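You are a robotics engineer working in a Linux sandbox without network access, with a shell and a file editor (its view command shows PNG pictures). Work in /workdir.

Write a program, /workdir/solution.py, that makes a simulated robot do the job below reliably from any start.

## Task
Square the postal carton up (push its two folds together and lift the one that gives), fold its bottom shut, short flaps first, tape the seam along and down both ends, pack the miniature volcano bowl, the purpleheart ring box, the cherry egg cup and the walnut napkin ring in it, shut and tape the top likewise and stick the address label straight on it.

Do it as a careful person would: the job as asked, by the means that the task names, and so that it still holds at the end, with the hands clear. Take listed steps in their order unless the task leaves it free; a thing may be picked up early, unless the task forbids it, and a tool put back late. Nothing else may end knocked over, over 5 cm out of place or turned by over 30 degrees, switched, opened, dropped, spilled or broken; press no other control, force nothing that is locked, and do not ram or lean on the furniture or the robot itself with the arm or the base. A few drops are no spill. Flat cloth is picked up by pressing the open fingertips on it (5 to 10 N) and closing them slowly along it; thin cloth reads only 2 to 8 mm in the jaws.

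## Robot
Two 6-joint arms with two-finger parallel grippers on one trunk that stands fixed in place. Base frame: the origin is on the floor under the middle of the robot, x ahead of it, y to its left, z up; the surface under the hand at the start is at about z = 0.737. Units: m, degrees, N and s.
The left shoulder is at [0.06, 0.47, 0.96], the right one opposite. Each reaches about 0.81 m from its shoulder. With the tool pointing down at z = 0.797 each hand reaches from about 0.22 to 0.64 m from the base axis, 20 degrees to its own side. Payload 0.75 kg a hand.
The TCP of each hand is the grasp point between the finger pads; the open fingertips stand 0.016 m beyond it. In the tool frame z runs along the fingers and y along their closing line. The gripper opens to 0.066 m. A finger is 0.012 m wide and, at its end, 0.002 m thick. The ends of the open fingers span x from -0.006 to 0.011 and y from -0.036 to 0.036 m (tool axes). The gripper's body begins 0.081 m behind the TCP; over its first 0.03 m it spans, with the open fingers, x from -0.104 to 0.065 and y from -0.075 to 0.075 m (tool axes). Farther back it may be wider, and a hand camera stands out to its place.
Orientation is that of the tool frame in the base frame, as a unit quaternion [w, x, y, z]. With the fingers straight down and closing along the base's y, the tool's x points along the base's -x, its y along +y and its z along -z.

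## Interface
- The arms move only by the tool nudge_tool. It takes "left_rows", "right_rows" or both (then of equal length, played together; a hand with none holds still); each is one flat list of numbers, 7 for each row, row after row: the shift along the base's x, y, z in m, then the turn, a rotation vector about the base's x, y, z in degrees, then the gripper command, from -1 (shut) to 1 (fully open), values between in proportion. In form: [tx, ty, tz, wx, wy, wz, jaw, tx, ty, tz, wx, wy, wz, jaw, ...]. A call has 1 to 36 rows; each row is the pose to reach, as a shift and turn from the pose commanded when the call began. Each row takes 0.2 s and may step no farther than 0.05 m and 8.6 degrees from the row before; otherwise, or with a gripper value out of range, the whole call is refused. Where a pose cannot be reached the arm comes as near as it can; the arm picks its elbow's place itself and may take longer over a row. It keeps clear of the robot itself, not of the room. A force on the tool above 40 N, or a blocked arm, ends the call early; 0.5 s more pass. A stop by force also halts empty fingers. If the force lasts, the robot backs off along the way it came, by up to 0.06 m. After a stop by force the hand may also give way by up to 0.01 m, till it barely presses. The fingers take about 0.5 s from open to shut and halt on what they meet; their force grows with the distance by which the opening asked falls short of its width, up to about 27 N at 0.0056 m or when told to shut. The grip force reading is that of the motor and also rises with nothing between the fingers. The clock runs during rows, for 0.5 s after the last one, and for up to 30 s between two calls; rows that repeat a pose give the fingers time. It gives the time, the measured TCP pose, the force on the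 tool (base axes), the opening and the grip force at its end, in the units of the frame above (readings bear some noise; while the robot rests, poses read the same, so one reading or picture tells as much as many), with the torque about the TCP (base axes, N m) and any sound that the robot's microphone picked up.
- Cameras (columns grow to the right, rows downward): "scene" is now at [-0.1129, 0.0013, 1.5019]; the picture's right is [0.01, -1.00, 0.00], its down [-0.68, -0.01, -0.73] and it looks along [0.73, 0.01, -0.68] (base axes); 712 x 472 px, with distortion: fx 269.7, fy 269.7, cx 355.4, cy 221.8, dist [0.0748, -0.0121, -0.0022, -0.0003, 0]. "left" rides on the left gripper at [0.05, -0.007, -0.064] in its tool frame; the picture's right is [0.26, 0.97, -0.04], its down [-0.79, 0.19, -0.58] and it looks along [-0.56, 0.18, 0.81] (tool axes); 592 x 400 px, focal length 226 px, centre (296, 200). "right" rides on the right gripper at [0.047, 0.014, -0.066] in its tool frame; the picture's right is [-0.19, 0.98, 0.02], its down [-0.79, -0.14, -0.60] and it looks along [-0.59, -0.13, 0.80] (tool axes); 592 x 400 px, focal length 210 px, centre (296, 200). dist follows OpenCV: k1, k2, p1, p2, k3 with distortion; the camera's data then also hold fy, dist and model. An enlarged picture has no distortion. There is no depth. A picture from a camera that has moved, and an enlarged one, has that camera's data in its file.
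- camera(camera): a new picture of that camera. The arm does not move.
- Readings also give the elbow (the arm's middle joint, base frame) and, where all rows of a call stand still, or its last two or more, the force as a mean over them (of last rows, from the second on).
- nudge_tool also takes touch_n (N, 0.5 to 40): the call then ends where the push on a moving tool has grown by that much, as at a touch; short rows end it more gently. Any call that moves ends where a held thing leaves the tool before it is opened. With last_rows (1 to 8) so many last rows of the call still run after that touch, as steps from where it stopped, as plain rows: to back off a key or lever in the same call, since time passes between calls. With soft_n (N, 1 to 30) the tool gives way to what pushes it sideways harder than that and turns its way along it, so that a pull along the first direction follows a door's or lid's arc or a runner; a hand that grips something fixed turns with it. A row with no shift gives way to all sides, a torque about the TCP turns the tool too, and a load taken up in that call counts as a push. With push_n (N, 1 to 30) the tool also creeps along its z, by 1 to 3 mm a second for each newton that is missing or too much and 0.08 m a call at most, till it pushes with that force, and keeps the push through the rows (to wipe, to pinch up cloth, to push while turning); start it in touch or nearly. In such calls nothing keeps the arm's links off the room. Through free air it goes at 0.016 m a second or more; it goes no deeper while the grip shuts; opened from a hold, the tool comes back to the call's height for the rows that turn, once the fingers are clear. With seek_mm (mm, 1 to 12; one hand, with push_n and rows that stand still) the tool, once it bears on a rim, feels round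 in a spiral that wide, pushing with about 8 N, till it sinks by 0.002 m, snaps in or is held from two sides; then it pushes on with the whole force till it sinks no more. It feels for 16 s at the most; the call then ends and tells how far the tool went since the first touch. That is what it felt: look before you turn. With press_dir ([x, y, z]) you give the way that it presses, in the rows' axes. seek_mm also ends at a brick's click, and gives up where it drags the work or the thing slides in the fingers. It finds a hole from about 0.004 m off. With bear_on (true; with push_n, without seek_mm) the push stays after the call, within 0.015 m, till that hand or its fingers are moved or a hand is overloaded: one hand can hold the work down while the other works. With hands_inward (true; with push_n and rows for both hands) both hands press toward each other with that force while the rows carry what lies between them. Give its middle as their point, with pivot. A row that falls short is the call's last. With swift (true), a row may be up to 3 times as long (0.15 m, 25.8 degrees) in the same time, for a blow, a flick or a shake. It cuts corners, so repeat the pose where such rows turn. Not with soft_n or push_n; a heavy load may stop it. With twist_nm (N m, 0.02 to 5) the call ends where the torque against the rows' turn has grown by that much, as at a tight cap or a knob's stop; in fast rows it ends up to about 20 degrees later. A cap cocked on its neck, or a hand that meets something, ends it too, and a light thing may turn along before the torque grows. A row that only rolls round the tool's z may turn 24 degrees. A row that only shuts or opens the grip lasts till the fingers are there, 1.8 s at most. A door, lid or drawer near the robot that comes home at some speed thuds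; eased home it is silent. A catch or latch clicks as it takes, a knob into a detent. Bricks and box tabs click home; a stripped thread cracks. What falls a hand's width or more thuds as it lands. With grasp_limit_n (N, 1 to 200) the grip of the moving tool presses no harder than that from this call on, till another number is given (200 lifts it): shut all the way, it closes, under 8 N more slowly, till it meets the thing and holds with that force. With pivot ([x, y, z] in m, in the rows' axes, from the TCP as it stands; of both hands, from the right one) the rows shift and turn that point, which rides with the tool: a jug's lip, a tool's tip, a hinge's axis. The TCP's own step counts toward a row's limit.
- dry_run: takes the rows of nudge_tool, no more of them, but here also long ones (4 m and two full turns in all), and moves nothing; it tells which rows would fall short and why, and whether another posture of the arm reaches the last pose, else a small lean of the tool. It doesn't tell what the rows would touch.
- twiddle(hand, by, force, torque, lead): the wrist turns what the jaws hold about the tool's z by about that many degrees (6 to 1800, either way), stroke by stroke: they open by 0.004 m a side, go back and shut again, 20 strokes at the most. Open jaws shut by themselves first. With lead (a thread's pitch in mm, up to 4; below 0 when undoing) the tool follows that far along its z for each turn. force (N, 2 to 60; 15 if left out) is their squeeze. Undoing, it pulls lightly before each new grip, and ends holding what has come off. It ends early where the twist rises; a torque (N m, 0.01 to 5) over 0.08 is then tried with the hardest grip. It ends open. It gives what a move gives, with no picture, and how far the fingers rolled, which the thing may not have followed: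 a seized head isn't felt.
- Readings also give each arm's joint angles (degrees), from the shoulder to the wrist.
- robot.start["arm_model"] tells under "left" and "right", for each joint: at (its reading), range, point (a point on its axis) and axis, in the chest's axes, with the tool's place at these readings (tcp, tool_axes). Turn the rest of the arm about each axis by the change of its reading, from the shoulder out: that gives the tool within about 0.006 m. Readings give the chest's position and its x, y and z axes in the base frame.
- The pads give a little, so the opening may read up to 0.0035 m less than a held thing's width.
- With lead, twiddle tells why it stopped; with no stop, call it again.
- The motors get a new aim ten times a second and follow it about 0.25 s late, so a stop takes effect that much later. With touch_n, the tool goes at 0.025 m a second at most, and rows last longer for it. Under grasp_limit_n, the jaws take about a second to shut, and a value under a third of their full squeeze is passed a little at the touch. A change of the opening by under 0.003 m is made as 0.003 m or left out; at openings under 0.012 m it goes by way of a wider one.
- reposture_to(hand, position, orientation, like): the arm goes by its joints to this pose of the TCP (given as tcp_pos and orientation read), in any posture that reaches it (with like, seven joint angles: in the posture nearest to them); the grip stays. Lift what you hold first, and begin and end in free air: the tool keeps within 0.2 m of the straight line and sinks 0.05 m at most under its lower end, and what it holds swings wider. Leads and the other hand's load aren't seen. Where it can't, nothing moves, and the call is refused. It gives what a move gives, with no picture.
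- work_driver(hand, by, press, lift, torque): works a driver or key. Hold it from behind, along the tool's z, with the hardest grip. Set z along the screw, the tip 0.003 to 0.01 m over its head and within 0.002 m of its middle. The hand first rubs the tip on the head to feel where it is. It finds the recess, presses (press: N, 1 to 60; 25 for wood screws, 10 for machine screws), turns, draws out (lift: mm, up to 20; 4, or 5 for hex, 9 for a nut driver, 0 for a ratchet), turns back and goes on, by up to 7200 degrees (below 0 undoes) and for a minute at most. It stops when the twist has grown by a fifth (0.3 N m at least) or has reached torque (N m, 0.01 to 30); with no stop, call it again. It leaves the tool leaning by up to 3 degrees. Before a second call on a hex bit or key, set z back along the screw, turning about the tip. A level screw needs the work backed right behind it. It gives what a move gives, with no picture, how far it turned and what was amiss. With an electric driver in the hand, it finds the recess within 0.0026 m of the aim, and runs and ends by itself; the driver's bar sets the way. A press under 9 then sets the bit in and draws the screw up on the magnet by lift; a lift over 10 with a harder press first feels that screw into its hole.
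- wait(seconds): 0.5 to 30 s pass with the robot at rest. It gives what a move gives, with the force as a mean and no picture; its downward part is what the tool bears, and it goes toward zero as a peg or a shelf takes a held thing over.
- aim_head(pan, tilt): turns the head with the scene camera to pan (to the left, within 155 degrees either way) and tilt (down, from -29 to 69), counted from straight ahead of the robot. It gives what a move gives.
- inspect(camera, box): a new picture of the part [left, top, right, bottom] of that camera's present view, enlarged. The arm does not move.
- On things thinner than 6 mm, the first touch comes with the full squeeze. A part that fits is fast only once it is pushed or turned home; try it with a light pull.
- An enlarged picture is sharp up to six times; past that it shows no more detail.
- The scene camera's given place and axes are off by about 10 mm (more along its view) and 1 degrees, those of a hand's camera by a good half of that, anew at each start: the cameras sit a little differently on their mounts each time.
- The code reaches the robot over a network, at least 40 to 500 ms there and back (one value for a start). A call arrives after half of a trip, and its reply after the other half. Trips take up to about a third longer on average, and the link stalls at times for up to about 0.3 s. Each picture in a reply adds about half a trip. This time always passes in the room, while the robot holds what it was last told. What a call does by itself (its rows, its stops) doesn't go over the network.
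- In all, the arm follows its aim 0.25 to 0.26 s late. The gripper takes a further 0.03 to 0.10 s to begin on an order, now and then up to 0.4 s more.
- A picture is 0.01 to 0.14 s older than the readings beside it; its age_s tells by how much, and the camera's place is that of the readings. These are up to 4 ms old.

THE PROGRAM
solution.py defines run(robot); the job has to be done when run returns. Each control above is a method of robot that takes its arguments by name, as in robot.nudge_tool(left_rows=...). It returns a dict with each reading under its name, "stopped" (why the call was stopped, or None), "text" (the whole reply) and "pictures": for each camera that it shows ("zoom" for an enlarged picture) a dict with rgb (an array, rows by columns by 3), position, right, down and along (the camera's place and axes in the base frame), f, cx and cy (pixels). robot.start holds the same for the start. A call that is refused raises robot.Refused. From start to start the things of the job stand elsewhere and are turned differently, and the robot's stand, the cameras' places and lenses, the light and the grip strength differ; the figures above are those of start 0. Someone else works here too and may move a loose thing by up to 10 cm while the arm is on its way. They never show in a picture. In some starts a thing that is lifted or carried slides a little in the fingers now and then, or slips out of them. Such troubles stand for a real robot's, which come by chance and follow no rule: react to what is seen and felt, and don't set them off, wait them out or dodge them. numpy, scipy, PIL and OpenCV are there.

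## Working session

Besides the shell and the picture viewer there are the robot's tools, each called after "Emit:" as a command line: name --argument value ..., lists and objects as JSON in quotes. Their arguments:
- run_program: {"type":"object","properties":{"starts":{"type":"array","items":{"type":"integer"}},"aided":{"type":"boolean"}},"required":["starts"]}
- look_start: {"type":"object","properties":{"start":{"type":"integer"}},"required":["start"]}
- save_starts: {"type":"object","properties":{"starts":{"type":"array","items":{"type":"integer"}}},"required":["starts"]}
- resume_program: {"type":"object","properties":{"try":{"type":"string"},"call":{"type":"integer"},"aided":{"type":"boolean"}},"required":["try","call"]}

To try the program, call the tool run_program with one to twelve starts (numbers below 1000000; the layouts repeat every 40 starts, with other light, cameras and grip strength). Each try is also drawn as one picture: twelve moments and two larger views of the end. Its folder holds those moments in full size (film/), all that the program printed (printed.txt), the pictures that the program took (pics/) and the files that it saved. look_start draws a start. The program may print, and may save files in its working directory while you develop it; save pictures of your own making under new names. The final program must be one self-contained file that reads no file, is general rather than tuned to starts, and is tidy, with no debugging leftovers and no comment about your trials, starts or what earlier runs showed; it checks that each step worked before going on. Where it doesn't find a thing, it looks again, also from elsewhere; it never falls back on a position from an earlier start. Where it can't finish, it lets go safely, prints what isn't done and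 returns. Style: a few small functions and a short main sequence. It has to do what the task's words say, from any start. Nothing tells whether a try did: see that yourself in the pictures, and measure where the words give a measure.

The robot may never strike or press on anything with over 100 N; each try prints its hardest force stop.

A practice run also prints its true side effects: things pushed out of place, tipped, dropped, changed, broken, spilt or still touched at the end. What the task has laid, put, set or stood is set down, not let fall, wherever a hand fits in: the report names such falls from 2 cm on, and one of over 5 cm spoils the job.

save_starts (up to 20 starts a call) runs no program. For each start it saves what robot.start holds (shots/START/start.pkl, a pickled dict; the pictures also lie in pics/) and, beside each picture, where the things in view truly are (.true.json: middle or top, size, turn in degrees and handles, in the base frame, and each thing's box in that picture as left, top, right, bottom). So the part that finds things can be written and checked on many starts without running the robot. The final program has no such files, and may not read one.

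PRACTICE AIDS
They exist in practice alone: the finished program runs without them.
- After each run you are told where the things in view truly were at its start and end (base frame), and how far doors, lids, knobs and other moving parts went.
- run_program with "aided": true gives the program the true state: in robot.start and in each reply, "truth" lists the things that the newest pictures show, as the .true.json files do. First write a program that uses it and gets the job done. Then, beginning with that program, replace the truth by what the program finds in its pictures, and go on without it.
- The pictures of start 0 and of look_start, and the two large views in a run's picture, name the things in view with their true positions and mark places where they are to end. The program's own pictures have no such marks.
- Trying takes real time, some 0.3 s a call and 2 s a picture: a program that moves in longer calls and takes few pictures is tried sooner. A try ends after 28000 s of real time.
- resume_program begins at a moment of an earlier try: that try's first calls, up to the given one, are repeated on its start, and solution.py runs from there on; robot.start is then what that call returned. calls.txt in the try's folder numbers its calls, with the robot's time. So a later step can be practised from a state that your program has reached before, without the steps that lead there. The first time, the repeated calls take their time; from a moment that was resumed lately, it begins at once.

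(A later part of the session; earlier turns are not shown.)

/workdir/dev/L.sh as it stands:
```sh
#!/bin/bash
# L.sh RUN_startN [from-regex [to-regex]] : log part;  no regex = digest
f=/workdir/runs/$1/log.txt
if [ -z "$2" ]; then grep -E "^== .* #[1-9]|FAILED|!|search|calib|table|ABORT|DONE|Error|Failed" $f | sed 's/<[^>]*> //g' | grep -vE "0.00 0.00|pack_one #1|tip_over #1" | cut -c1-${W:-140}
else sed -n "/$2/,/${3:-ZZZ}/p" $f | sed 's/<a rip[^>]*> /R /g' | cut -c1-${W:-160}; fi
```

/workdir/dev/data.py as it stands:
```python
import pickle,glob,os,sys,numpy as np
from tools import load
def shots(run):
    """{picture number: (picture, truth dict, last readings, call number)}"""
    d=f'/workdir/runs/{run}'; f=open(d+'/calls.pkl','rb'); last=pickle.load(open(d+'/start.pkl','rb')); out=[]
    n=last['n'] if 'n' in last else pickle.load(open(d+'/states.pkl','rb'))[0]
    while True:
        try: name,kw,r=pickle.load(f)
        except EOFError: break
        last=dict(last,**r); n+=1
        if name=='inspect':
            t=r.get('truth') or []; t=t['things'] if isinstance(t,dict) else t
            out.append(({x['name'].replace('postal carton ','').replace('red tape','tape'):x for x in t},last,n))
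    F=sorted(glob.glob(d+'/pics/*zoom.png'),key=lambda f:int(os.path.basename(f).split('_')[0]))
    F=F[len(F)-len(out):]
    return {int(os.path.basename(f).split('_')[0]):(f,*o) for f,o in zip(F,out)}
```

```bash
cd /workdir && cat src/f_carton.py src/i_job.py
```

```text
BENCH, SEAM, SHEAR = np.array([0.40, -0.125, 0]), -18, 0.014


def bench_place(g):
    """Where the carton stands for folding, taping and packing, as a block."""
    places = [Solid(BENCH + [x, y, g.table], heading(SEAM), (LONG / 2 + BOARD, SHORT / 2 + BOARD), 0.0, g.table + WALL + FLAP)
              for x in (0, -0.01, -0.02) for y in np.arange(-0.04, 0.05, 0.01)]
    fixed = g.solids("carton", *ITEMS)
    return max(places, key=lambda place: 2 * min(0.035, *(gap(place, solid) for solid in fixed)) - norm((place.centre - BENCH)[:2]))


def footprint(flat):
    return Solid(flat.centre, flat.seam, ((LONG + SHORT) / 2, WALL / 2 + FLAP), 0.0, flat.centre[2] + 0.007)


def slide_way(flat, to, count=6):
    """The flat carton on its way to another place; it shifts early and turns late."""
    return [flat._replace(centre=flat.centre + t * (2 - t) * (to.centre - flat.centre), yaw=flat.yaw + t * t * (to.yaw - flat.yaw))
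            for t in np.linspace(0, 1, count)]


def on_top(flat, left, aside, force=0.0, up=0.0):
    """Fingertips on top of the flat carton, toward its two folds."""
    top = flat.centre + (0.007 + up) * Z
    return (tip_at(top + flat.axes @ (aside / 2 - 0.14, aside, 0), tool_axes(left, -Z), -0.4, -force * Z),
            tip_at(top + 0.06 * flat.seam, tool_axes(-Z, heading(-150)), -0.4, -force * Z))


def slide(g, flat, to):
    """Press on the flat carton with both hands and slide it to another place."""
    way, height = slide_way(flat, to._replace(centre=to.centre + 0.012 * unit(to.centre - flat.centre)), 9), SHORT * slope(X, g.carton.angle)[2]
    hold = max(((slope(heading(yaw), -pitch), aside) for aside in (0, 0.04) for pitch in (75, 60, 45) for yaw in (-100, -85, -45, -30, -15)),
               key=lambda hold: ease(g.left, [on_top(t, *hold)[0] for t in way], g.solids("carton")) - 5 * hold[1])
    log('  slide', fmt(hold[0] * 100), hold[1])  # dbg
    g.approach("carton", *on_top(flat, *hold, up=height + 0.075))
    g.move(on_top(flat, *hold, up=height + 0.015), free=True)
    g.move(*(on_top(t, *hold, 5, -0.003) for t in way), step=0.008)
    g.move(on_top(to, *hold), on_top(to, *hold, up=height + 0.075))


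def on_folds(carton, angle, force=0.0, out=0.0, up=(0, 0), tilt=11):
    """The corner of one left finger in the left fold, the flanks of the right fingers on the right fold.

    That finger stands on the table, so its tilt sets its corner to the crease's height. From square on,
    the right hand bears down so that the table alone holds the carton."""
    u, v, left = carton.seam, carton.left, left_fold(carton)
    right = left + LONG * u + SHORT * slope(u, angle)
    t = np.interp(angle, (15, 70), (0, 1))
    R = turn(Z, 55 * max(0, 1 - 1.7 * t)) @ turn(v, (tilt - 44) * t * t - tilt) @ turn(u, -32 * (1 - t * t)) @ tool_axes(-Z, -u)
    return (finger_at(left - (0.008 + out) * u + (0.002 + 0.003 * t + up[0]) * Z, R, v, force * (0.5 - 0.4 * t) * u),
            tip_at(right + (0.008 + 0.012 * t + out) * u + (up[1] - 0.004 - 0.003 * t) * Z, turn(v, -26 * t) @ tool_axes(-Z, u), 0.3,
                   -force * slope(u, np.interp(angle, (0, 80, 92, 110), (0, 32, 72, 85)))))


def strength(point):
    """How hard the right arm can push sideways at a point before it counts as blocked."""
    return min(27, 0.052 * STIFFNESS[0] / norm(point[:2] - (0.06, -0.47)) ** 2)


def push_folds(g, carton, tilt):
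    """Push the folds together and lift the right one, which gives, so far over that the walls spring back to square."""
    def go(*steps):
        g.move(*(on_folds(carton, max(angle, carton.angle), force, out, up, tilt) for angle, force, out in steps), step=0.008, swing=5)

    def go_right(*steps):
        g.right.move(*(on_folds(carton, angle, force, 0, up)[1] for angle, force in steps), step=0.006)
    g.approach("carton", *on_folds(carton, carton.angle, 0, 0.008, (0.08, 0.08), tilt))
    g.hoped = [lying(left_fold(carton), carton.yaw, angle) for angle in (20, 45, 70, 88)]
    g.move(*(on_folds(carton, carton.angle, 0, 0.008, (z, z), tilt) for z in (0.02, 0.008)), free=True)
    up, flat = (0.008 - feel_down(g.left), 0), carton.angle < 6
    if g.left.p[2] > on_folds(carton, carton.angle, tilt=tilt)[0].p[2] + 0.012:
        raise Failed("something is in the way of the left hand")
    if flat:
        feel_down(g.right)
        up = up[0], g.right.p[2] + 0.003 - on_folds(carton, carton.angle)[1].p[2]
    go((0, 0, 0.008), (0, 8, 0))
    span = norm(g.left.tip - g.right.tip)
    for force in (13, 18, 21, 23, 25, 27) if flat else (14,):
        go((8, force, 0))
        if norm(g.right.sent.p - g.right.told.p) > 0.053 or norm(g.right.force) > 23:
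            break
    note(g, f'up {fmt(np.array(up) * 1000)} force {force} span {span:.3f}')  # dbg
    go((12, force - 2, 0), (17, 18, 0), (24, 13, 0), (40, 7, 0))
    note(g, f'span {norm(g.left.tip - g.right.tip):.3f}')  # dbg
    if norm(g.left.tip - g.right.tip) > span + 0.012:
        go((20, 6, 0), (0, 4, 0), (0, 0, 0.005))
        raise Failed("the carton did not open")
    go((55, 5, 0), (70, 4, 0), (80, 4, 0), (92, 10, 0))
    note(g, 'square')  # dbg
    g.left.move(above(shifted(g.left.goal, -0.01 * carton.seam), 0.06), above(shifted(g.left.goal, -0.15 * carton.seam), 0.16))
    go_right(*((angle, 9) for angle in np.linspace(100, 142, 5)))
    g.call("wait", seconds=10)
    note(g, 'over')  # dbg
    go_right((125, 5), (110, 3), (100, 0))
    g.right.move(above(shifted(g.right.goal, 0.04 * carton.seam)), step=0.015)


def leaning_room(flat, solid):
    """How far a block is from the left wall when that leans out past square."""
    reach = min(0.133, 1.4 * (solid.top - flat.centre[2] + 0.012))
    return gap(solid, footprint(flat._replace(centre=flat.centre - reach * flat.seam)))


def spare_room(flat, to, bench, item):
    """How far an item is out of the way of sliding the carton to a place, squaring it there and standing it on the bench."""
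    return min(gap(item, bench) - 0.03, (item.centre - bench.centre) @ heading(SEAM + 90) - 0.125, leaning_room(to, item),
               *(clearance(on_folds(to, angle, out=0.015)[0], [item]) - 0.008 for angle in (2, 45, 90)),
               *(gap(item, footprint(on)) - 0.005 for on in slide_way(flat, to)[1:]))


def squaring_place(g, flat, bench, bother):
    """The place for squaring that the hands reach well and that asks for the least moving about."""
    fixed, items = g.solids("carton", *ITEMS), [g.things[name].solid for name in ITEMS]

    def mark(to):
        hands = [on_folds(to, 2, out=0.008), on_folds(to, 45), on_folds(to, 90), (on_folds(to, 90)[0], on_folds(to, 142)[1])]
        room = min(ease(arm, poses, fixed) for arm, poses in zip(g.arms, zip(*hands)))
        if room < 0:
            return room - 9
        gaps = [min(gap(footprint(t), solid) for solid in [PLATFORM, *fixed]) for t in slide_way(flat, to)]
        return (min(room, 0.6) + 50 * min(0, min(gaps) - min(gaps[0], 0.015), *(leaning_room(to, solid) for solid in fixed))
                + strength(hands[0][1].p) / 20 - 0.15 * sum(spare_room(flat, to, bench, item) < 0 for item in items)
                - bother * (to is not flat) - norm(to.centre - flat.centre) - abs(to.yaw - flat.yaw) / 200)
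    return max([flat] + [flat._replace(centre=np.array([x, y, flat.centre[2]]), yaw=yaw) for x in np.arange(0.36, 0.45, 0.02)
                         for y in np.arange(-0.26, -0.05, 0.02) for yaw in (flat.yaw, -90, -75, -60)], key=mark)


def make_room(g, room):
    """Shift the items that lack room, as far toward the robot as may be."""
    for name in sorted(ITEMS, key=lambda name: -g.things[name].place[1]):
        if room(g.things[name].solid) < 0 and room(g.see(name).solid) < 0:
            lack = room(g.things[name].solid)
            shift_item(g, name, lambda item: 40 * min(room(item), 0.014) - item.centre @ (2, 1, 0), lambda item: room(item) > lack + 0.01)


def square_up(g):
    bench = bench_place(g)
    for bother in (0.15, 0.3, 0.5) if g.carton.angle < 55 else ():
        flat = lying(left_fold(g.carton), g.carton.yaw)
        to = squaring_place(g, flat, bench, bother + g.carton.angle / 100)
        log('  place', fmt(flat.centre[:2] * 1000), round(flat.yaw), '->', fmt(to.centre[:2] * 1000), round(to.yaw), 'bench', fmt(bench.centre * 1000))  # dbg
        make_room(g, partial(spare_room, flat, to, bench))
        if to is flat:
            break
        slide(g, flat, to)
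        see_carton(g, *(lying(left_fold(on), on.yaw, g.carton.angle) for on in slide_way(flat, to)[3:]))
    push_folds(g, g.carton, (11, 7, 15)[g.attempt % 3])


def stand(g):
    """Take the open carton by a long bottom flap and stand it on its top flaps; while it hangs, it shears away from the robot."""
    carton, (u, v, w) = g.carton, g.carton.axes.T
    to = Carton(bench_place(g).centre + (FLAP + WALL / 2) * Z, SEAM, 180 - carton.angle, UPRIGHT)
    hinge = carton.centre + (SHORT * slope(u, carton.angle) + BOARD * w) / 2 - (WALL / 2 + BOARD) * v

    def way(bend, yaw):
        grip = tip_at(hinge - 0.038 * v, turn(w, yaw) @ tool_axes(v, u), SHUT)
        bent, edge = moved(grip, turn(u, -bend), hinge, hinge), hinge - FLAP * v
        around = moved(grip, turn(u, -bend), edge, edge + min(bend, 25) * 0.0006 * w)._replace(jaw=OPEN)
        last = moved(grip, to.axes @ turn(Z, 180) @ carton.axes.T, carton.centre, to.centre - SHEAR * to.seam)
        return [shifted(around, -0.06 * around.R[:, 2]), around, bent, last]
    near, around, bent, last = way(*max(product(range(0, 41, 5), (-20, 0, 20, 40)),
                                        key=lambda c: min(ease(g.right, way(*c)), 0.8) - c[0] / 200 - c[1] / 1000))
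    log('  stand ease', round(ease(g.right, [near, around, bent, last]), 2))  # dbg
    g.approach("carton", right=above(near, 0.05))
    g.hoped = [to]
    g.right.move(near, free=True)
    g.right.move(around, step=0.015)
    g.right.move(bent, step=0.015, hold=1)
    note(g, 'pinch')  # dbg
    check_grip(g.right, "flap", 0.0008)
    hanging = moved(last, turn(Z, (carton.yaw - SEAM) % 360 - 180), last.p, [*(bent.p + last.p)[:2] / 2, last.p[2] + 0.07])
    g.right.move(above(bent, 0.04), hanging, above(last, 0.07), above(last, 0.015), step=0.02, free=True)
    note(g, 'hang')  # dbg
    g.right.move(last, last._replace(jaw=0), step=0.008, hold=2)
    g.right.move(above(g.right.goal))


def on_flap(hinge, inward, angle, radius, force):
    """A point on the outside of a flap that is folded in by an angle, and the push that folds it on."""
    along, push = slope(inward, 90 - angle), slope(inward, -angle)
    return hinge + radius * along - BOARD * push, force * push


def on_short_flaps(box, angle, radius, force=0.0, gap=0.066):
    """One finger of each hand on a short flap; the other comes down outside the end wall."""
    for s in (1, -1):
        point, push = on_flap(box.rim - s * (LONG / 2 * box.seam + 0.012 * box.left), s * box.seam, angle, radius, force)
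        yield finger_at(point, tool_axes(slope(-s * box.left, -64), s * box.left), s * box.seam, push, gap)


def fold_short_flaps(g):
    """Fold both short flaps in so far that they spring back to level."""
    def go(*steps, **options):
        g.move(*(on_short_flaps(g.carton, *step) for step in steps), **options)
    g.hoped = [g.carton._replace(flaps=(g.carton.flaps[0], 92, g.carton.flaps[2], 92))]
    g.swing(*on_short_flaps(g.carton, -15, 0.1))
    go((-25, 0.06), free=True)
    go((0, 0.055, 1), (20, 0.052, 4), (45, 0.05, 5), (70, 0.046, 5), (95, 0.042, 5), (125, 0.042, 5),
       (138, 0.044, 5, 0.052), (146, 0.045, 3, 0.036), (156, 0.046, 0, 0.024), step=0.007, hold=3)
    g.call("wait", seconds=7)
    note(g, 'short')  # dbg
    go((125, 0.044, 0), (90, 0.044), (15, 0.075), step=0.015)
    g.move(*([shifted(arm.goal, SIDE[arm.side] * out * g.carton.left + 0.035 * Z) for arm in g.arms] for out in (0.04, 0.16)))


def on_long_flaps(box, angle, radius, force=0.0):
    """Both open fingers of each hand on a long flap."""
    for inward in (-box.left, box.left):
        point, push = on_flap(box.rim - SHORT / 2 * inward + BOARD * Z - 0.025 * box.seam, inward, angle, radius, force)
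        yield tip_at(point, tool_axes(slope(inward, -32), -Z), OPEN, push)


def fold_long_flaps(g):
    """Fold both long flaps in, which also squares the box and turns it to suit the hands."""
    def go(box, *steps, **options):
        g.move(*(on_long_flaps(box, *step) for step in steps), **options)
    shut = g.carton._replace(yaw=SEAM, angle=90, flaps=(53, 90, 53, 90))
    g.hoped = [shut]
    g.swing(*on_long_flaps(g.carton, -45, 0.13))
    go(g.carton, (-50, 0.065), free=True)
    go(g.carton, (-25, 0.06), (-5, 0.06), step=0.007)
    go(shut, (0, 0.058, 3), (20, 0.058, 6), (45, 0.058, 6), (70, 0.056, 6), (90, 0.052, 7), step=0.007)
    g.call("wait", seconds=6)
    note(g, 'long')  # dbg
    go(shut, (70, 0.056), (20, 0.07), (-45, 0.13), step=0.015)


def on_walls(point, seam, roll, force=0.0, out=0.0, pitch=7):
    """The open fingers of both hands on the long walls; they grip only when nearly square to them."""
    for left in (np.cross(Z, seam), np.cross(seam, Z)):
        yield tip_at(point + (SHORT / 2 + BOARD + out) * left, tool_axes(slope(-left, -pitch), slope(-seam, 18 - roll)), 0.6, -force * left)


def carry_box(g, way, pitch=7, lift=0.018):
    """Squeeze the box between the hands and take it along a way of points, each with its seam and roll."""
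    def on(at, force=0.0, out=0.0, up=0.0, steep=0):
        return on_walls(at[0] + up * Z, *at[1:], force, out, max(pitch, steep))
    first, last = partial(on, way[0]), partial(on, way[-1])
    g.approach("carton", *first(0, 0.06, 0.1, 20))
    g.move(first(0, 0.015), free=True)
    g.move(first(0), first(8), step=0.008)
    g.move(*(on(at, 8, 0, lift) for at in way), last(8), last(0), step=0.012, swing=5)
    note(g, 'tipped')  # dbg
    g.move(last(0, 0.015, 0.005, 10), last(0, 0.025, 0.035, 15), last(0, 0.06, 0.1, 20), last(0, 0.06, 0.16, 20))


def centre_box(g):
    """Take the upright box back to the bench if it has got away from there. Once it has a bottom, it is slid."""
    box, bench = g.carton, bench_place(g).centre
    if box.upright and (norm((box.centre - bench)[:2] / (0.025, 0.04)) > 1 or abs(box.yaw - SEAM) > 14):
        to, pitch = box._replace(centre=np.array([*bench[:2], box.centre[2]]), yaw=SEAM), 25 if box.base else 7
        ways = [[(on.centre + 0.025 * Z - back * on.seam, on.seam, 90) for on in (box, to)] for back in (0, 0.03, 0.06)]
        way = max(ways, key=lambda way: min(0.3, *(ease(arm, [pose]) for at in way for out in (0, 0.03)
                                                   for arm, pose in zip(g.arms, on_walls(*at, 0, out, pitch)))))
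        log('  !! centre box', fmt((box.centre - bench)[:2] * 1000), round(box.yaw), round(1000 * (way[0][0] - box.centre) @ box.seam))  # dbg
        carry_box(g, way, pitch, 0 if box.base else 0.018)
        see_carton(g, to, box)


def tip_over(g):
    """Squeeze the box ahead of its middle and tip it onto the face that is toward the robot, higher up where things stand close."""
    box, bench, solids = g.carton, bench_place(g).centre, g.solids("carton")
    half, ahead, back, stance = (0.109, 0.012, 0.025, ON_END) if box.upright else (0.0545, 0.032, 0.02, UPRIGHT)
    to = bench - back * heading(SEAM)

    def tipping(yaw, up):
        foot = np.array([*box.centre[:2], g.table]) + (ahead + 0.75 * up) * box.seam
        return [(foot + t * (to - foot) + slope(X, 90 * t) @ (0.13 + up, 0, half + ahead + 0.75 * up) * Z,
                 heading(box.yaw + t * (SEAM + yaw - box.yaw)), 90 * t) for t in np.linspace(0, 1, 10)]
    way = max((tipping(yaw, up) for up in (0, 0.006, 0.012) for yaw in (0, 5, 10)),
              key=lambda way: min(0.007, *(round(clearance(next(on_walls(*at)), solids), 3) for at in way)))
    log('  tip', round(1000 * (way[0][0][2] - g.table)), round(bearing(way[-1][1])))  # dbg
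    g.hoped = [Carton(to if box.upright else bench, bearing(way[-1][1]), 90, stance, base=True)]
    carry_box(g, way)


def in_long_flaps(box, angle, radius, force=0.0):
    """One finger of each hand on the inside of a long flap."""
    for inward, pitch in ((-box.left, 55), (box.left, 75)):
        point, push = on_flap(box.rim - SHORT / 2 * inward + BOARD * Z, inward, angle, radius, 1)
        yield finger_at(point + BOARD * push, tool_axes(slope(box.seam, -pitch), -box.seam), inward, -force * push)


def spread_flaps(g):
    """Bend the long flaps outward to make room for the hand."""
    def go(*steps, **options):
        g.move(*(in_long_flaps(g.carton, *step) for step in steps), **options)
    g.hoped = [g.carton._replace(flaps=(-20, 0, -20, 0))]
    g.swing(*in_long_flaps(g.carton, 0, 0.12))
    go((10, 0.09), (20, 0.055), free=True)
    go((0, 0.052, 1), (-20, 0.052, 5), (-48, 0.052, 5), step=0.007)
    g.call("wait", seconds=5)
    note(g, 'spread')  # dbg
    go((-30, 0.055), (0, 0.08), (0, 0.12))


def lift_clear(arm, height):
    """Take a hand up, and back too if it lies flat; by the shoulder alone where that is out of reach."""
    pose = above(shifted(arm.goal, -0.04 * arm.R[:, 2] * (arm.R[2, 2] > -0.7)), height)
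    arm.move(pose if ease(arm, [pose]) > 0 else arm.pose(arm.q - 15 * np.eye(7)[1])._replace(jaw=pose.jaw), step=0.015)


def let_go(g):
    """Put down what the hands hold and take them clear."""
    trouble = Failed, g.robot.Refused
    if g.right.tool.weight and g.right.gap > 0.012:
        with suppress(*trouble):
            lift_clear(g.right, np.clip(1.1 - g.right.p[2], 0.09, 0.14))
        with suppress(*trouble):
            put_gun(g)
    for arm in g.arms:
        arm.tool = FINGERS
        with suppress(*trouble):
            g.call("wait", seconds=1)
            if arm.goal.jaw == SHUT and arm.gap > 0.001:
                feel_down(arm, 0.25)
            arm.move(Pose(arm.p, arm.R, min(OPEN, (arm.gap + 0.012) / 0.033 - 1)), hold=2, grasp_limit_n=200)
            lift_clear(arm, np.clip(1 - arm.p[2], 0.04, 0.2))


def until(g, step, done):
    """Take a step, and again as long as a look shows that it is not done."""
    reason = "it did not work"
    for g.attempt in range(6):
        g.hoped = []
        begin(g, step)  # dbg
        try:
            centre_box(g)
            step(g)
        except (Failed, g.robot.Refused) as trouble:
            reason = trouble
            note(g, f'FAILED {trouble} @{traceback.extract_tb(trouble.__traceback__)[1].lineno}')  # dbg
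            let_go(g)
        see_carton(g, *g.hoped, g.carton)
        with suppress(Failed):
            if done(g):
                return
    raise Failed(reason)


def shutting(end):
    return [(f"folding the short {end} flaps", fold_short_flaps, lambda g: min(g.carton.flaps[1::2]) > 82 - 5 * g.attempt),
            (f"folding the long {end} flaps", fold_long_flaps, lambda g: min(g.carton.flaps[::2]) > 35),
            (f"taping the {end}", tape, taped)]


JOB = [("squaring the carton up", square_up, lambda g: g.carton.angle > 75),
       ("standing it on end", stand, lambda g: g.carton.upright),
       *shutting("bottom"),
       ("turning it over", tip_over, lambda g: g.carton.upright and g.carton.base),
       ("spreading the top flaps", spread_flaps, lambda g: max(g.carton.flaps[::2]) < -6),
       *((f"packing thing {k}", pack_one, lambda g, k=k: len(unpacked(g)) <= 4 - k) for k in (1, 2, 3, 4)),
       *shutting("top"),
       ("laying the label on", lay_label, lambda g: see_label(g)[0] > 0.3),
       ("pressing it on straight", press_label, labelled),
       ("putting the tape gun back", tidy_up, lambda g: not g.gun_out)]


def run(robot):
    g, to_do = Worker(robot), list(JOB)
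    try:
        survey(g)
        while to_do:
            until(g, *to_do[0][1:])
            del to_do[0]
        print("The carton is packed, taped and labelled.")
    except (Failed, robot.Refused) as trouble:
        let_go(g)
        print(f"Stopped, as {trouble}. Not done: " + "; ".join(name for name, _, _ in to_do))
```

```bash
cd /workdir && W=200 dev/L.sh 089_start11 "== 6" "== 12 fold_long_flaps #2"
```

```text
== 6 spread_flaps #0 call 367 t 682 cpu 62
  372 spread: 427 -52 792 yaw -19 tilt 90 a 88 bb90 bf90 tb-43 tf-32 | l -8 -9 6 F -2 -7 6 g 66 | r -1 3 2 F 4 7 3 g 66
  375 carton 0.36 402 -119 -18 88 -15 1 -23 9 | e ? yaw -18 tilt 90 a -1 tb-23
== 7 pack_one #0 call 375 t 704 cpu 65
  376 egg cup 0.60 311 180 31 | e -7 -1 yaw -58
  377 napkin ring 0.34 297 250 72 | e -173 160 yaw -8
  378 ring box 0.41 461 89 9 | e 157 -162 yaw -132
  379 volcano bowl 0.45 402 194 -37 | e -5 -0 yaw -32
  pack egg cup -900 -900 -900 -900
  shift egg cup left 311 180 744 -> 310 110 744 0 42 43 44 46 47 47 48 48 48 49 49 49 ease 100 100 -1.00
  383 egg cup 0.56 311 180 38 | e -7 -1 yaw -58
  386 grip: 313 185 759 yaw -59 tilt 0 z -4 34 tip 309 185 10 | l -4 3 -3 F -1 1 4 g 42
  391 put: 313 111 762 yaw -60 tilt 1 z -2 37 tip 310 112 13 | l -2 -0 -1 F 1 -1 2 g 42
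  395 egg cup 0.62 305 111 35 | e -7 -1 yaw -60
  396 carton 0.36 402 -119 -18 88 -15 1 -22 9 | e ? yaw -18 tilt 90 a -1 tb-23
== 7 pack_one #1 call 396 t 731 cpu 69
  397 egg cup 0.62 305 111 36 | e -7 -1 yaw -60
  398 napkin ring 0.33 297 250 76 | e -173 160 yaw -8
  399 ring box 0.42 462 89 12 | e 158 -162 yaw -132
  400 volcano bowl 0.45 402 193 -35 | e -5 -1 yaw -32
  pack egg cup 80 -900 -900 -900
  in egg cup 12 1000 -132
  search egg cup 0.15 0.66
  406 egg cup 0.63 305 111 52 | e -7 -1 yaw -60
  410 grip: 308 114 759 yaw -60 tilt 0 z -4 35 tip 306 121 16 | r -1 3 2 F -1 -1 2 g 42
  416 put: 390 -141 766 yaw 84 tilt 1 z 3 42 tip 381 -144 23 | r 1 -2 -1 F 1 0 2 g 42
  421 carton 0.35 402 -119 -18 88 -15 1 -23 9 | e ? yaw -18 tilt 90 a -1 tb-23
== 8 pack_one #0 call 421 t 784 cpu 73
  422 napkin ring 0.35 297 250 73 | e -173 160 yaw -8
  423 ring box 0.41 462 89 12 | e 158 -162 yaw -132
  424 volcano bowl 0.45 402 194 -36 | e -5 -0 yaw -32
  pack napkin ring -900 -900 -900
  shift volcano bowl left 402 194 744 -> 310 110 744 -80 39 41 42 43 44 46 47 48 48 49 49 49 ease 100 100 -1.00
  search volcano bowl 0.25 0.46
  431 volcano bowl 0.46 402 193 -37 | e -5 -1 yaw -32
  435 grip: 403 191 750 yaw -36 tilt 0 z -4 16 tip 401 192 1 | l -3 0 -4 F 1 1 3 g 39
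  440 put: 311 107 755 yaw -116 tilt 1 z -0 21 tip 308 108 5 | l 0 -0 0 F 1 -1 2 g 39
  444 volcano bowl 0.46 306 108 -122 | e -5 1 yaw -116
  445 carton 0.35 402 -119 -18 88 -15 1 -23 9 | e ? yaw -18 tilt 90 a -1 tb-23
== 8 pack_one #1 call 445 t 820 cpu 78
  446 napkin ring 0.35 297 250 71 | e -173 160 yaw -8
  447 ring box 0.42 462 89 11 | e 158 -162 yaw -132
  448 volcano bowl 0.45 306 108 -124 | e -5 1 yaw -116
  pack volcano bowl -900 -900 79
  in volcano bowl 1 17 126
  search volcano bowl 0.13 0.46
  454 volcano bowl 0.46 307 108 -120 | e -4 1 yaw -116
  458 grip: 311 107 750 yaw -116 tilt 0 z -4 16 tip 310 116 8 | r 1 2 3 F -1 1 2 g 38
  463 put: 373 -76 758 yaw -80 tilt 1 z 3 24 tip 367 -68 15 | r 2 0 0 F 1 -1 4 g 38
  467 carton 0.34 402 -119 -18 88 -15 1 -23 9 | e ? yaw -18 tilt 90 a -1 tb-23
== 9 pack_one #0 call 467 t 865 cpu 82
  468 napkin ring 0.35 297 250 73 | e -173 160 yaw -8
  469 ring box 0.42 462 89 11 | e 158 -162 yaw -132
  pack napkin ring -900 -900
  shift napkin ring left 297 250 744 -> 310 110 744 0 42 43 43 44 46 47 48 48 48 49 49 49 ease 72 100 -1.00
  search napkin ring 0.24 0.43
  476 napkin ring 0.35 297 250 72 | e -173 160 yaw -8
  480 grip: 470 90 755 yaw -8 tilt 0 z -4 27 tip 297 254 8 | l -0 1 -1 F 1 -0 4 g 43
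  485 put: 470 90 755 yaw -8 tilt 0 z -4 27 tip 309 113 8 | l -1 -0 -0 F 0 -1 2 g 43
  489 napkin ring 0.40 306 110 75 | e -164 20 yaw -8
  490 carton 0.35 402 -119 -18 88 -15 1 -23 9 | e ? yaw -18 tilt 90 a -1 tb-23
== 9 pack_one #1 call 490 t 899 cpu 87
  491 napkin ring 0.40 306 110 80 | e -164 20 yaw -8
  492 ring box 0.42 462 89 9 | e 150 -21 yaw -131
  pack napkin ring 80 -900
  in napkin ring 9 -2 -54
  search napkin ring 0.16 0.40
  498 napkin ring 0.41 306 110 83 | e -164 20 yaw -8
  502 grip: 470 90 755 yaw -8 tilt 0 z -4 27 tip 306 114 5 | r -3 -2 -4 F -1 -3 0 g 43
  507 put: 470 90 755 yaw -8 tilt 0 z -4 27 tip 440 -175 20 | r -0 -2 1 F 0 0 2 g 43
  511 carton 0.35 402 -119 -18 88 -16 0 -22 0 | e ? yaw -18 tilt 90 a -1 tb-23
== 10 pack_one #0 call 511 t 946 cpu 90
  512 ring box 0.42 461 89 10 | e 18 264 yaw 91
  pack ring box -900
  shift ring box left 461 89 744 -> 310 110 744 0 42 43 44 46 47 47 48 48 48 49 49 49 ease 100 100 -1.00
  516 ring box 0.40 461 89 13 | e 18 264 yaw 91
  519 grip: 443 -175 767 yaw 91 tilt 0 z 3 42 tip 465 92 9 | l 1 1 -2 F -3 3 3 g 43
  524 put: 443 -175 767 yaw 91 tilt 0 z 3 42 tip 311 112 12 | l -1 -0 1 F -1 -1 1 g 43
  528 ring box 0.51 310 112 13 | e -133 287 yaw 91
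  529 carton 0.35 402 -119 -18 88 -16 0 -22 0 | e ? yaw -18 tilt 90 a -1 tb-23
== 10 pack_one #1 call 529 t 973 cpu 94
  530 ring box 0.52 310 112 17 | e -133 287 yaw 91
  pack ring box 79
  in ring box 9 7 54
  search ring box 0.27 0.52
  536 ring box 0.53 310 112 20 | e -133 287 yaw 91
  540 grip: 443 -175 767 yaw 91 tilt 0 z 3 42 tip 314 118 12 | r 1 0 0 F -1 -3 3 g 43
  545 put: 443 -175 767 yaw 91 tilt 0 z 3 42 tip 436 -90 22 | r 1 -1 -0 F 0 1 2 g 43
  549 carton 0.35 402 -119 -18 88 -16 0 -22 0 | e ? yaw -18 tilt 90 a -1 tb-23
== 11 fold_short_flaps #0 call 549 t 1016 cpu 97
  554 short: 433 -44 792 yaw -18 tilt 90 a 88 bb90 bf90 bl90 br90 tl147 tr135 | l 5 1 8 F -2 3 6 g 24 | r 4 2 13 F -5 -6 17 g 33
  558 carton 0.48 406 -119 -19 88 -16 82 -22 87 | e -6 1 yaw -19 tilt 90 a 88 tb-23
== 12 fold_long_flaps #0 call 558 t 1047 cpu 99
  564 long: 472 -6 792 yaw -22 tilt 90 a 87 bb90 bf90 bl90 tb-3 tf86 tl92 tr89 | l -3 -2 -4 F 1 -2 7 g 66 | r -4 -6 -12 F -3 -2 3 g 66
  search carton 0.34 0.48
  569 carton 0.33 442 -71 -22 87 48 90 -1 90 | e -6 -1 yaw -22 tilt 90 a 87 tb-3
== 12 fold_long_flaps #1 call 569 t 1077 cpu 107
  !! centre box 42 54 -22 0
  571 carton 0.32 442 -71 -22 87 49 91 -2 90 | e -6 -0 yaw -22 tilt 90 a 87 bb90 bf90 tb-3 tf50 tl90 tr89
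  575 tipped: 445 -55 792 yaw -21 tilt 90 a 87 bb90 bf90 bl90 tb-3 tf49 tl89 tr85 | l 9 9 -5 F 3 1 -3 g 52 | r -2 -1 -3 F 1 0 -4 g 53
  578 carton 0.45 414 -129 -21 87 48 86 -0 88 | e -6 -0 yaw -20 tilt 90 a 87 tb-3
  584 long: 477 -10 792 yaw -23 tilt 90 a 88 bb90 bf90 bl90 tf84 tl93 tr89 | l -9 -3 -5 F -3 2 10 g 65 | r -4 -2 -10 F -0 0 2 g 66
  search carton 0.31 0.45
  589 carton 0.32 445 -80 -23 87 48 85 2 87 | e -7 -0 yaw -23 tilt 90 a 88 
== 12 fold_long_flaps #2 call 589 t 1137 cpu 119
```

```bash
cd /workdir && W=200 dev/L.sh 089_start11 "calib" "== 1 " | grep -E "ring|search|calib|shift|cup|bowl"; for s in 7 10 26 28 2 12 16; do echo "--- $s"; dev/L.sh 089_start$s | grep -vE "^calib|^table|search (egg|volc|nap|ring)"; done
```

```text
calib 56 0.55 1.8 | 3 -3 5 -4 -1 -8 | 0 -0 0 -4 -2 11 -8 -1 2 -1 | -2 -7 -0 4 8 9 -8 1 -1 0
  search carton 0.00 0.00
  search tape gun 0.00 0.00
  search label feeder 0.00 0.00
  search screw rack 0.00 0.00
  search egg cup 0.00 0.00
  112 egg cup 0.66 400 93 10 | e -7 -0 yaw -57
  search napkin ring 0.00 0.00
  114 napkin ring 0.42 315 -1 8 | e -155 -91 yaw -8
  search ring box 0.00 0.00
  116 ring box 0.39 461 89 10 | e 140 91 yaw 169
  search volcano bowl 0.00 0.00
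  118 volcano bowl 0.46 402 194 -37 | e -5 -0 yaw -32
  120 egg cup 0.55 400 93 17 | e -7 -0 yaw -57
  shift egg cup left 400 93 744 -> 310 180 744 0 -29 -28 -28 -28 -27 -27 -27 -26 -26 -25 -25 -24 ease 100 100 -1.00
  124 egg cup 0.52 400 93 21 | e -7 -0 yaw -57
  136 egg cup 0.62 311 180 24 | e -7 -1 yaw -58
  137 napkin ring 0.44 315 -1 11 | e -155 -91 yaw -8
  shift napkin ring left 315 -1 744 -> 300 250 744 60 -59 -58 -57 -55 -54 -53 -53 -51 -49 -47 -40 -29 ease 100 87 -0.97
  search napkin ring 0.30 0.44
  144 napkin ring 0.43 315 -1 28 | e -155 -91 yaw -8
  157 napkin ring 0.34 297 250 73 | e -173 160 yaw -8
--- 7
  search carton 0.30 0.51
  361 FAILED the ring box was moved @900: 423 -43 787 yaw -19 tilt 90 a -1 tb-23
== 7 pack_one #2 call 394 t 824 cpu 74
  !! tight swing left 21
  !! tight swing left 5
  !! tight swing left 28
  !! tight swing left 28
  search label feeder 0.39 0.81
DONE
--- 10
  search carton 0.32 0.51
  search label feeder 0.55 0.78
  search carton 0.37 0.53
DONE
--- 26
  !! tight swing right 6
  !! tight swing right 7
  ! 195 stopped in row 24 (right hand): the force on the tool passed its limit at 44 N (the readings are from after the stop)
  197 FAILED a move was cut short @1053: 375 -198 743 yaw -93 tilt 0 a 135  | l 2 -0 -3 F -0 -0 1 g 66 | r 0 0 0 F 2 2 2 g 43
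  search carton 0.42 0.60
  ! 224 stopped in row 28 (left hand): the held thing left the tool
DONE
--- 28
  !! tight swing left 4
  480 FAILED the fingers came down on the ring box @904: 428 -41 793 yaw -20 tilt 90 a 88 bf90 br90 tb-23 tf-12 | l 1 2 -0 F 0 -0 -2 g 66
  !! tight swing left 4
  504 FAILED the fingers came down on the ring box @904: 428 -41 793 yaw -20 tilt 90 a 88 bf90 br90 tb-23 tf-12 | l -4 -4 -0 F 4 -4 -3 g 66
== 10 pack_one #2 call 513 t 965 cpu 90
== 10 pack_one #3 call 535 t 1006 cpu 95
DONE
--- 2
  search carton 0.27 0.41
  ! 245 stopped in row 28 (left hand): the held thing left the tool
  search carton 0.29 0.42
== 6 spread_flaps #1 call 389 t 760 cpu 68
== 6 spread_flaps #2 call 397 t 783 cpu 70
  !! centre box 5 46 -17 0
DONE
--- 12
  search carton 0.33 0.52
  ! 208 stopped in row 28 (left hand): the held thing left the tool
  !! centre box 20 31 -18 0
  search label feeder 0.39 0.81
DONE
--- 16
  search carton 0.39 0.58
  search label feeder 0.56 0.86
DONE
```

```bash
cd /workdir && W=190 dev/L.sh 089_start26 "square: " "== 2 " ; echo; W=190 dev/L.sh 089_start28 "== 10 pack_one #0" "== 11" | grep -v carton; echo;  W=190 dev/L.sh 089_start2 "== 5 tip_over #0" "== 7"; echo; W=190 dev/L.sh 089_start12 "== 0" "== 4" | grep -vE "search|cup|ring|bowl"
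```

```text
  193 square: 372 -169 746 yaw -92 tilt 2 a 84  | l 9 2 3 F 1 3 2 g 66 | r 2 -5 11 F -8 -9 30 g 43
  ! 195 stopped in row 24 (right hand): the force on the tool passed its limit at 44 N (the readings are from after the stop)
  197 FAILED a move was cut short @1053: 375 -198 743 yaw -93 tilt 0 a 135  | l 2 -0 -3 F -0 -0 1 g 66 | r 0 0 0 F 2 2 2 g 43
  205 carton 0.53 373 -191 -92 92 0 -0 0 0 | e -3 -1 yaw -92 tilt 0 a 92 
== 1 stand #0 call 205 t 345 cpu 36
  stand ease 0.8
  search carton 0.42 0.60
  210 carton 0.53 373 -191 -92 92 0 -0 -0 0 | e -3 -1 yaw -92 tilt 0 a 92 
  215 pinch: 376 -192 744 yaw -92 tilt 1 a 91 bb-10 | r 2 -1 -1 F 0 3 -3 g 3
  217 hang: 415 -52 868 yaw 162 tilt 87 a 89 bb-3 | r 0 -2 -1 F 1 -0 2 g 2
  221 carton 0.44 392 -121 -18 92 1 0 5 1 | e -2 -1 yaw 162 tilt 90 a 89 bb-5
== 2 fold_short_flaps #0 call 221 t 381 cpu 41

== 10 pack_one #0 call 465 t 871 cpu 81
  466 ring box 0.79 646 94 -19 | e -3 -4 yaw 5
  pack ring box -900
  shift ring box left 646 94 742 -> 280 110 742 -80 50 50 50 50 50 50 50 50 51 51 51 51 ease -38 100 -0.71
  !! tight swing left 4
  search ring box 0.28 0.81
  475 ring box 0.79 646 94 -31 | e -3 -4 yaw 5
  480 FAILED the fingers came down on the ring box @904: 428 -41 793 yaw -20 tilt 90 a 88 bf90 br90 tb-23 tf-12 | l 1 2 -0 F 0 -0 -2 g 66
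== 10 pack_one #1 call 489 t 918 cpu 86
  490 ring box 0.79 646 94 -34 | e -3 -4 yaw 5
  pack ring box -900
  shift ring box left 646 94 742 -> 280 110 742 -80 50 50 50 50 50 50 50 50 51 51 51 51 ease -39 100 -0.71
  !! tight swing left 4
  search ring box 0.29 0.79
  499 ring box 0.79 646 94 -49 | e -3 -4 yaw 5
  504 FAILED the fingers came down on the ring box @904: 428 -41 793 yaw -20 tilt 90 a 88 bf90 br90 tb-23 tf-12 | l -4 -4 -0 F 4 -4 -3 g 66
== 10 pack_one #2 call 513 t 965 cpu 90
  514 ring box 0.79 646 94 -53 | e -3 -4 yaw 5
  pack ring box -900
  shift ring box left 646 94 742 -> 280 120 742 -40 50 50 50 50 50 50 50 50 51 51 51 51 ease -27 72 -0.71
  search ring box 0.28 0.79
  521 ring box 0.79 645 94 -53 | e -4 -4 yaw 5
  525 grip: 654 107 760 yaw 6 tilt 0 z -2 38 tip 666 93 27 | l 13 4 15 F 4 1 3 g 42
  530 put: 285 121 760 yaw -34 tilt 0 z -2 38 tip 287 102 22 | l 5 -10 10 F -3 4 12 g 42
== 10 pack_one #3 call 535 t 1006 cpu 95
  pack ring box 80
  in ring box 7 6 51
  search ring box 0.36 0.81
  546 grip: 281 122 760 yaw -34 tilt 0 z -2 38 tip 284 128 16 | r -1 3 4 F -2 -4 4 g 44
  551 put: 429 -89 767 yaw -71 tilt 0 z 5 45 tip 436 -88 24 | r 1 0 2 F -0 -2 6 g 44
== 11 fold_short_flaps #0 call 555 t 1049 cpu 98

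== 5 tip_over #0 call 359 t 680 cpu 59
  tip 130 -18
  361 carton 0.39 407 -128 -17 92 90 90 90 90 | e -2 -3 yaw 163 tilt 90 a 87 bb90 bf90 bl92 br90 tf2
  365 tipped: 413 -44 846 yaw -149 tilt 90 a 87 bb90 bf90 bl90 | l 6 3 -0 F -5 6 4 g 53 | r 3 -1 0 F -2 -3 4 g 53
  368 carton 0.31 380 -118 -17 88 0 -0 -0 0 | e ? yaw -110 tilt 87 a -1 
== 5 tip_over #1 call 368 t 702 cpu 61
  tip 136 -13
  search carton 0.29 0.42
  373 carton 0.30 379 -119 -17 88 0 0 -0 0 | e ? yaw -110 tilt 87 a -1 
  378 tipped: 431 -48 794 yaw -17 tilt 93 a 87 bb90 bf90 bl90 br90 | l 3 2 -2 F 0 2 1 g 53 | r 2 -3 -1 F -0 -2 2 g 53
  381 carton 0.34 408 -126 -16 87 1 0 6 9 | e ? yaw -15 tilt 90 a -1 
== 6 spread_flaps #0 call 381 t 738 cpu 66
  386 spread: 421 -46 784 yaw -14 tilt 90 a 88 bb90 bf90 tb-47 tf-36 | l -10 -10 3 F -0 -8 6 g 66 | r -1 1 0 F 5 8 2 g 66
  389 carton 0.31 407 -123 -15 87 -18 0 6 9 | e ? yaw -15 tilt 90 a -1 tb-25
== 6 spread_flaps #1 call 389 t 760 cpu 68
  394 spread: 426 -34 784 yaw -16 tilt 90 a 88 bb90 bf90 tb-55 tf-38 | l -0 -2 0 F 3 -11 4 g 66 | r -1 2 -1 F 3 8 2 g 66
  397 carton 0.31 405 -114 -15 87 -20 1 5 10 | e ? yaw -15 tilt 90 a -1 tb-30
== 6 spread_flaps #2 call 397 t 783 cpu 70
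  402 spread: 422 -26 784 yaw -15 tilt 90 a 88 bb90 bf90 tb-54 tf-43 | l 1 0 -0 F 3 -10 3 g 66 | r -1 2 -1 F 4 6 2 g 66
  405 carton 0.34 401 -106 -15 87 -23 1 -29 11 | e ? yaw -14 tilt 90 a -1 tb-30
== 7 pack_one #0 call 405 t 806 cpu 72

== 0 square_up #0 call 119 t 193 cpu 21
  place 369 -195 -88 -> 369 -195 -88 bench 400 -125 745
  127 grip: 350 44 767 yaw -96 tilt 0 z 0 44 tip 349 41 8 | l 0 2 -5 F 0 2 1 g 44
  132 put: 293 167 769 yaw -96 tilt 0 z 2 46 tip 293 165 9 | l 0 3 -3 F -2 1 2 g 44
  148 grip: 452 40 758 yaw -67 tilt 0 z 2 23 tip 447 37 2 | l -2 1 -3 F -7 8 2 g 40
  153 put: 325 65 760 yaw -107 tilt 0 z 5 26 tip 322 62 5 | l 0 -0 0 F 0 1 2 g 40
  159 carton 0.47 369 -195 -87 2 -0 -0 0 -0 | e -10 -5 yaw -87 tilt 0 a 2 
  177 up -4 1 force 27 span 0.346: 376 -108 747 yaw -87 tilt 0 a 8  | l 3 -0 4 F -3 19 4 g 66 | r 1 11 1 F 3 -20 -2 g 43
  179 span 0.351: 372 -109 751 yaw -87 tilt 2 a 32  | l 1 1 3 F -6 8 6 g 65 | r -1 4 -2 F -0 -6 -3 g 43
  181 square: 375 -110 750 yaw -87 tilt 2 a 88  | l 6 2 4 F 3 0 1 g 66 | r 1 2 7 F -4 -7 20 g 43
  185 over: 382 -109 747 yaw -87 tilt 0 a 135  | l -1 2 -3 F 4 -3 -2 g 66 | r 8 -6 12 F -3 -9 24 g 43
  189 carton 0.44 372 -109 -88 92 0 -0 -0 -0 | e ? yaw -88 tilt 0 a -1 
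== 1 stand #0 call 189 t 326 cpu 32
  stand ease 1.0
  194 carton 0.42 372 -109 -88 92 0 -0 -0 0 | e ? yaw -88 tilt 0 a -1 
  199 pinch: 379 -107 748 yaw -88 tilt 1 a 92 bb-9 | r 0 -1 -2 F -0 0 -0 g 3
  201 hang: 449 -62 873 yaw 162 tilt 86 a 77 bb-3 | r 0 -0 0 F 0 1 2 g 2
  205 carton 0.39 405 -129 -18 103 2 -0 3 1 | e -6 -4 yaw 162 tilt 90 a 77 
== 2 fold_short_flaps #0 call 205 t 365 cpu 38
  ! 208 stopped in row 28 (left hand): the held thing left the tool
  212 short: 443 -62 872 yaw 156 tilt 90 a 87 bb-3 bl154 br160 | l 0 -0 0 F -6 8 0 g 23 | r 0 -0 0 F 0 0 0 g 24
  216 carton 0.42 400 -133 -25 93 -1 103 -3 102 | e -7 -4 yaw 155 tilt 90 a 87 bb-3
== 3 fold_long_flaps #0 call 216 t 397 cpu 40
  222 long: 434 -56 872 yaw 162 tilt 90 a 87 bb90 bf90 bl98 br98 | l -1 -2 3 F -1 0 13 g 66 | r 0 2 4 F 0 -0 12 g 66
  225 carton 0.41 400 -133 -18 92 53 99 54 98 | e -7 -5 yaw 162 tilt 90 a 87 bb53
== 4 tape #0 call 225 t 426 cpu 41
```

```bash
cd /workdir/dev && cat vs.py; cat cs.py | head -30
```

```text
import os,glob,sys
sys.path.insert(0,'/workdir/dev'); os.makedirs('/tmp/vs',exist_ok=True); os.chdir('/tmp/vs')
exec(''.join(open(f).read() for f in sorted(glob.glob('/workdir/src/?_*.py'))+['/workdir/dev/hooks.py']))
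from data import shots as _shots
from tools import load,save
def shots(run): return {k:(F,{_name(t['name']):t for t in tr.values()},r,n) for k,(F,tr,r,n) in _shots(run).items()}
def at_call(run): return {v[3]:v for v in shots(run).values()}
src=open('/workdir/dev/vt.py').read(); exec(src[src.index('def fmt'):src.index('N={')])
def arm_of(side,r): return Arm(side,types.SimpleNamespace(robot=types.SimpleNamespace(start=r)))
def state(run,n=10**9):
    global _G
    f=open(f'/workdir/runs/{run}/states.pkl','rb'); S={}
    while True:
        try: k,b=pickle.load(f); S[k]=b
        except EOFError: break
    _G=g=_Worker.__new__(_Worker); g.__dict__.update(_Un(io.BytesIO(S[max([k for k in S if k<=n] or [min(S)])])).load()); return g
def calls(run):
    f=open(f'/workdir/runs/{run}/calls.pkl','rb'); n=pickle.load(open(f'/workdir/runs/{run}/start.pkl','rb'))['n']; C={}
    while True:
        try: n+=1; C[n]=pickle.load(f)
        except EOFError: return C
# cs.py RUN a b side : calls summary
from vs import *
run,a,b,s=sys.argv[1],int(sys.argv[2]),int(sys.argv[3]),sys.argv[4]; C=calls(run); S=at_call(run)
for n in range(a,b+1):
    name,kw,r=C[n]
    if name in('nudge_tool','reposture_to','wait'):
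        print(n,name[:5],*(f"{k[0]}{len(v)//7} j{v[6]:.2f}>{v[-1]:.2f}" if 'rows' in k else f'{k}={v}' for k,v in kw.items() if 'rows' in k or 'limit' in k),'t',r['clock'],'gap',r[s+'_finger_gap'],r[s+'_grip_force'],'p',fmt(V(*r[s+'_tcp_pos'])*1000),'F',fmt(r[s+'_contact_force']),'q',fmt(r[s+'_joint angles']),*[l for l in r['text'].split('\n') if l.startswith('heard')])
    elif n in S and len(sys.argv)>5 and sys.argv[5] in S[n][1]: t=S[n][1][sys.argv[5]]; print(n,'   ',t['centre'],t.get('yaw'),t.get('tilt'))
```

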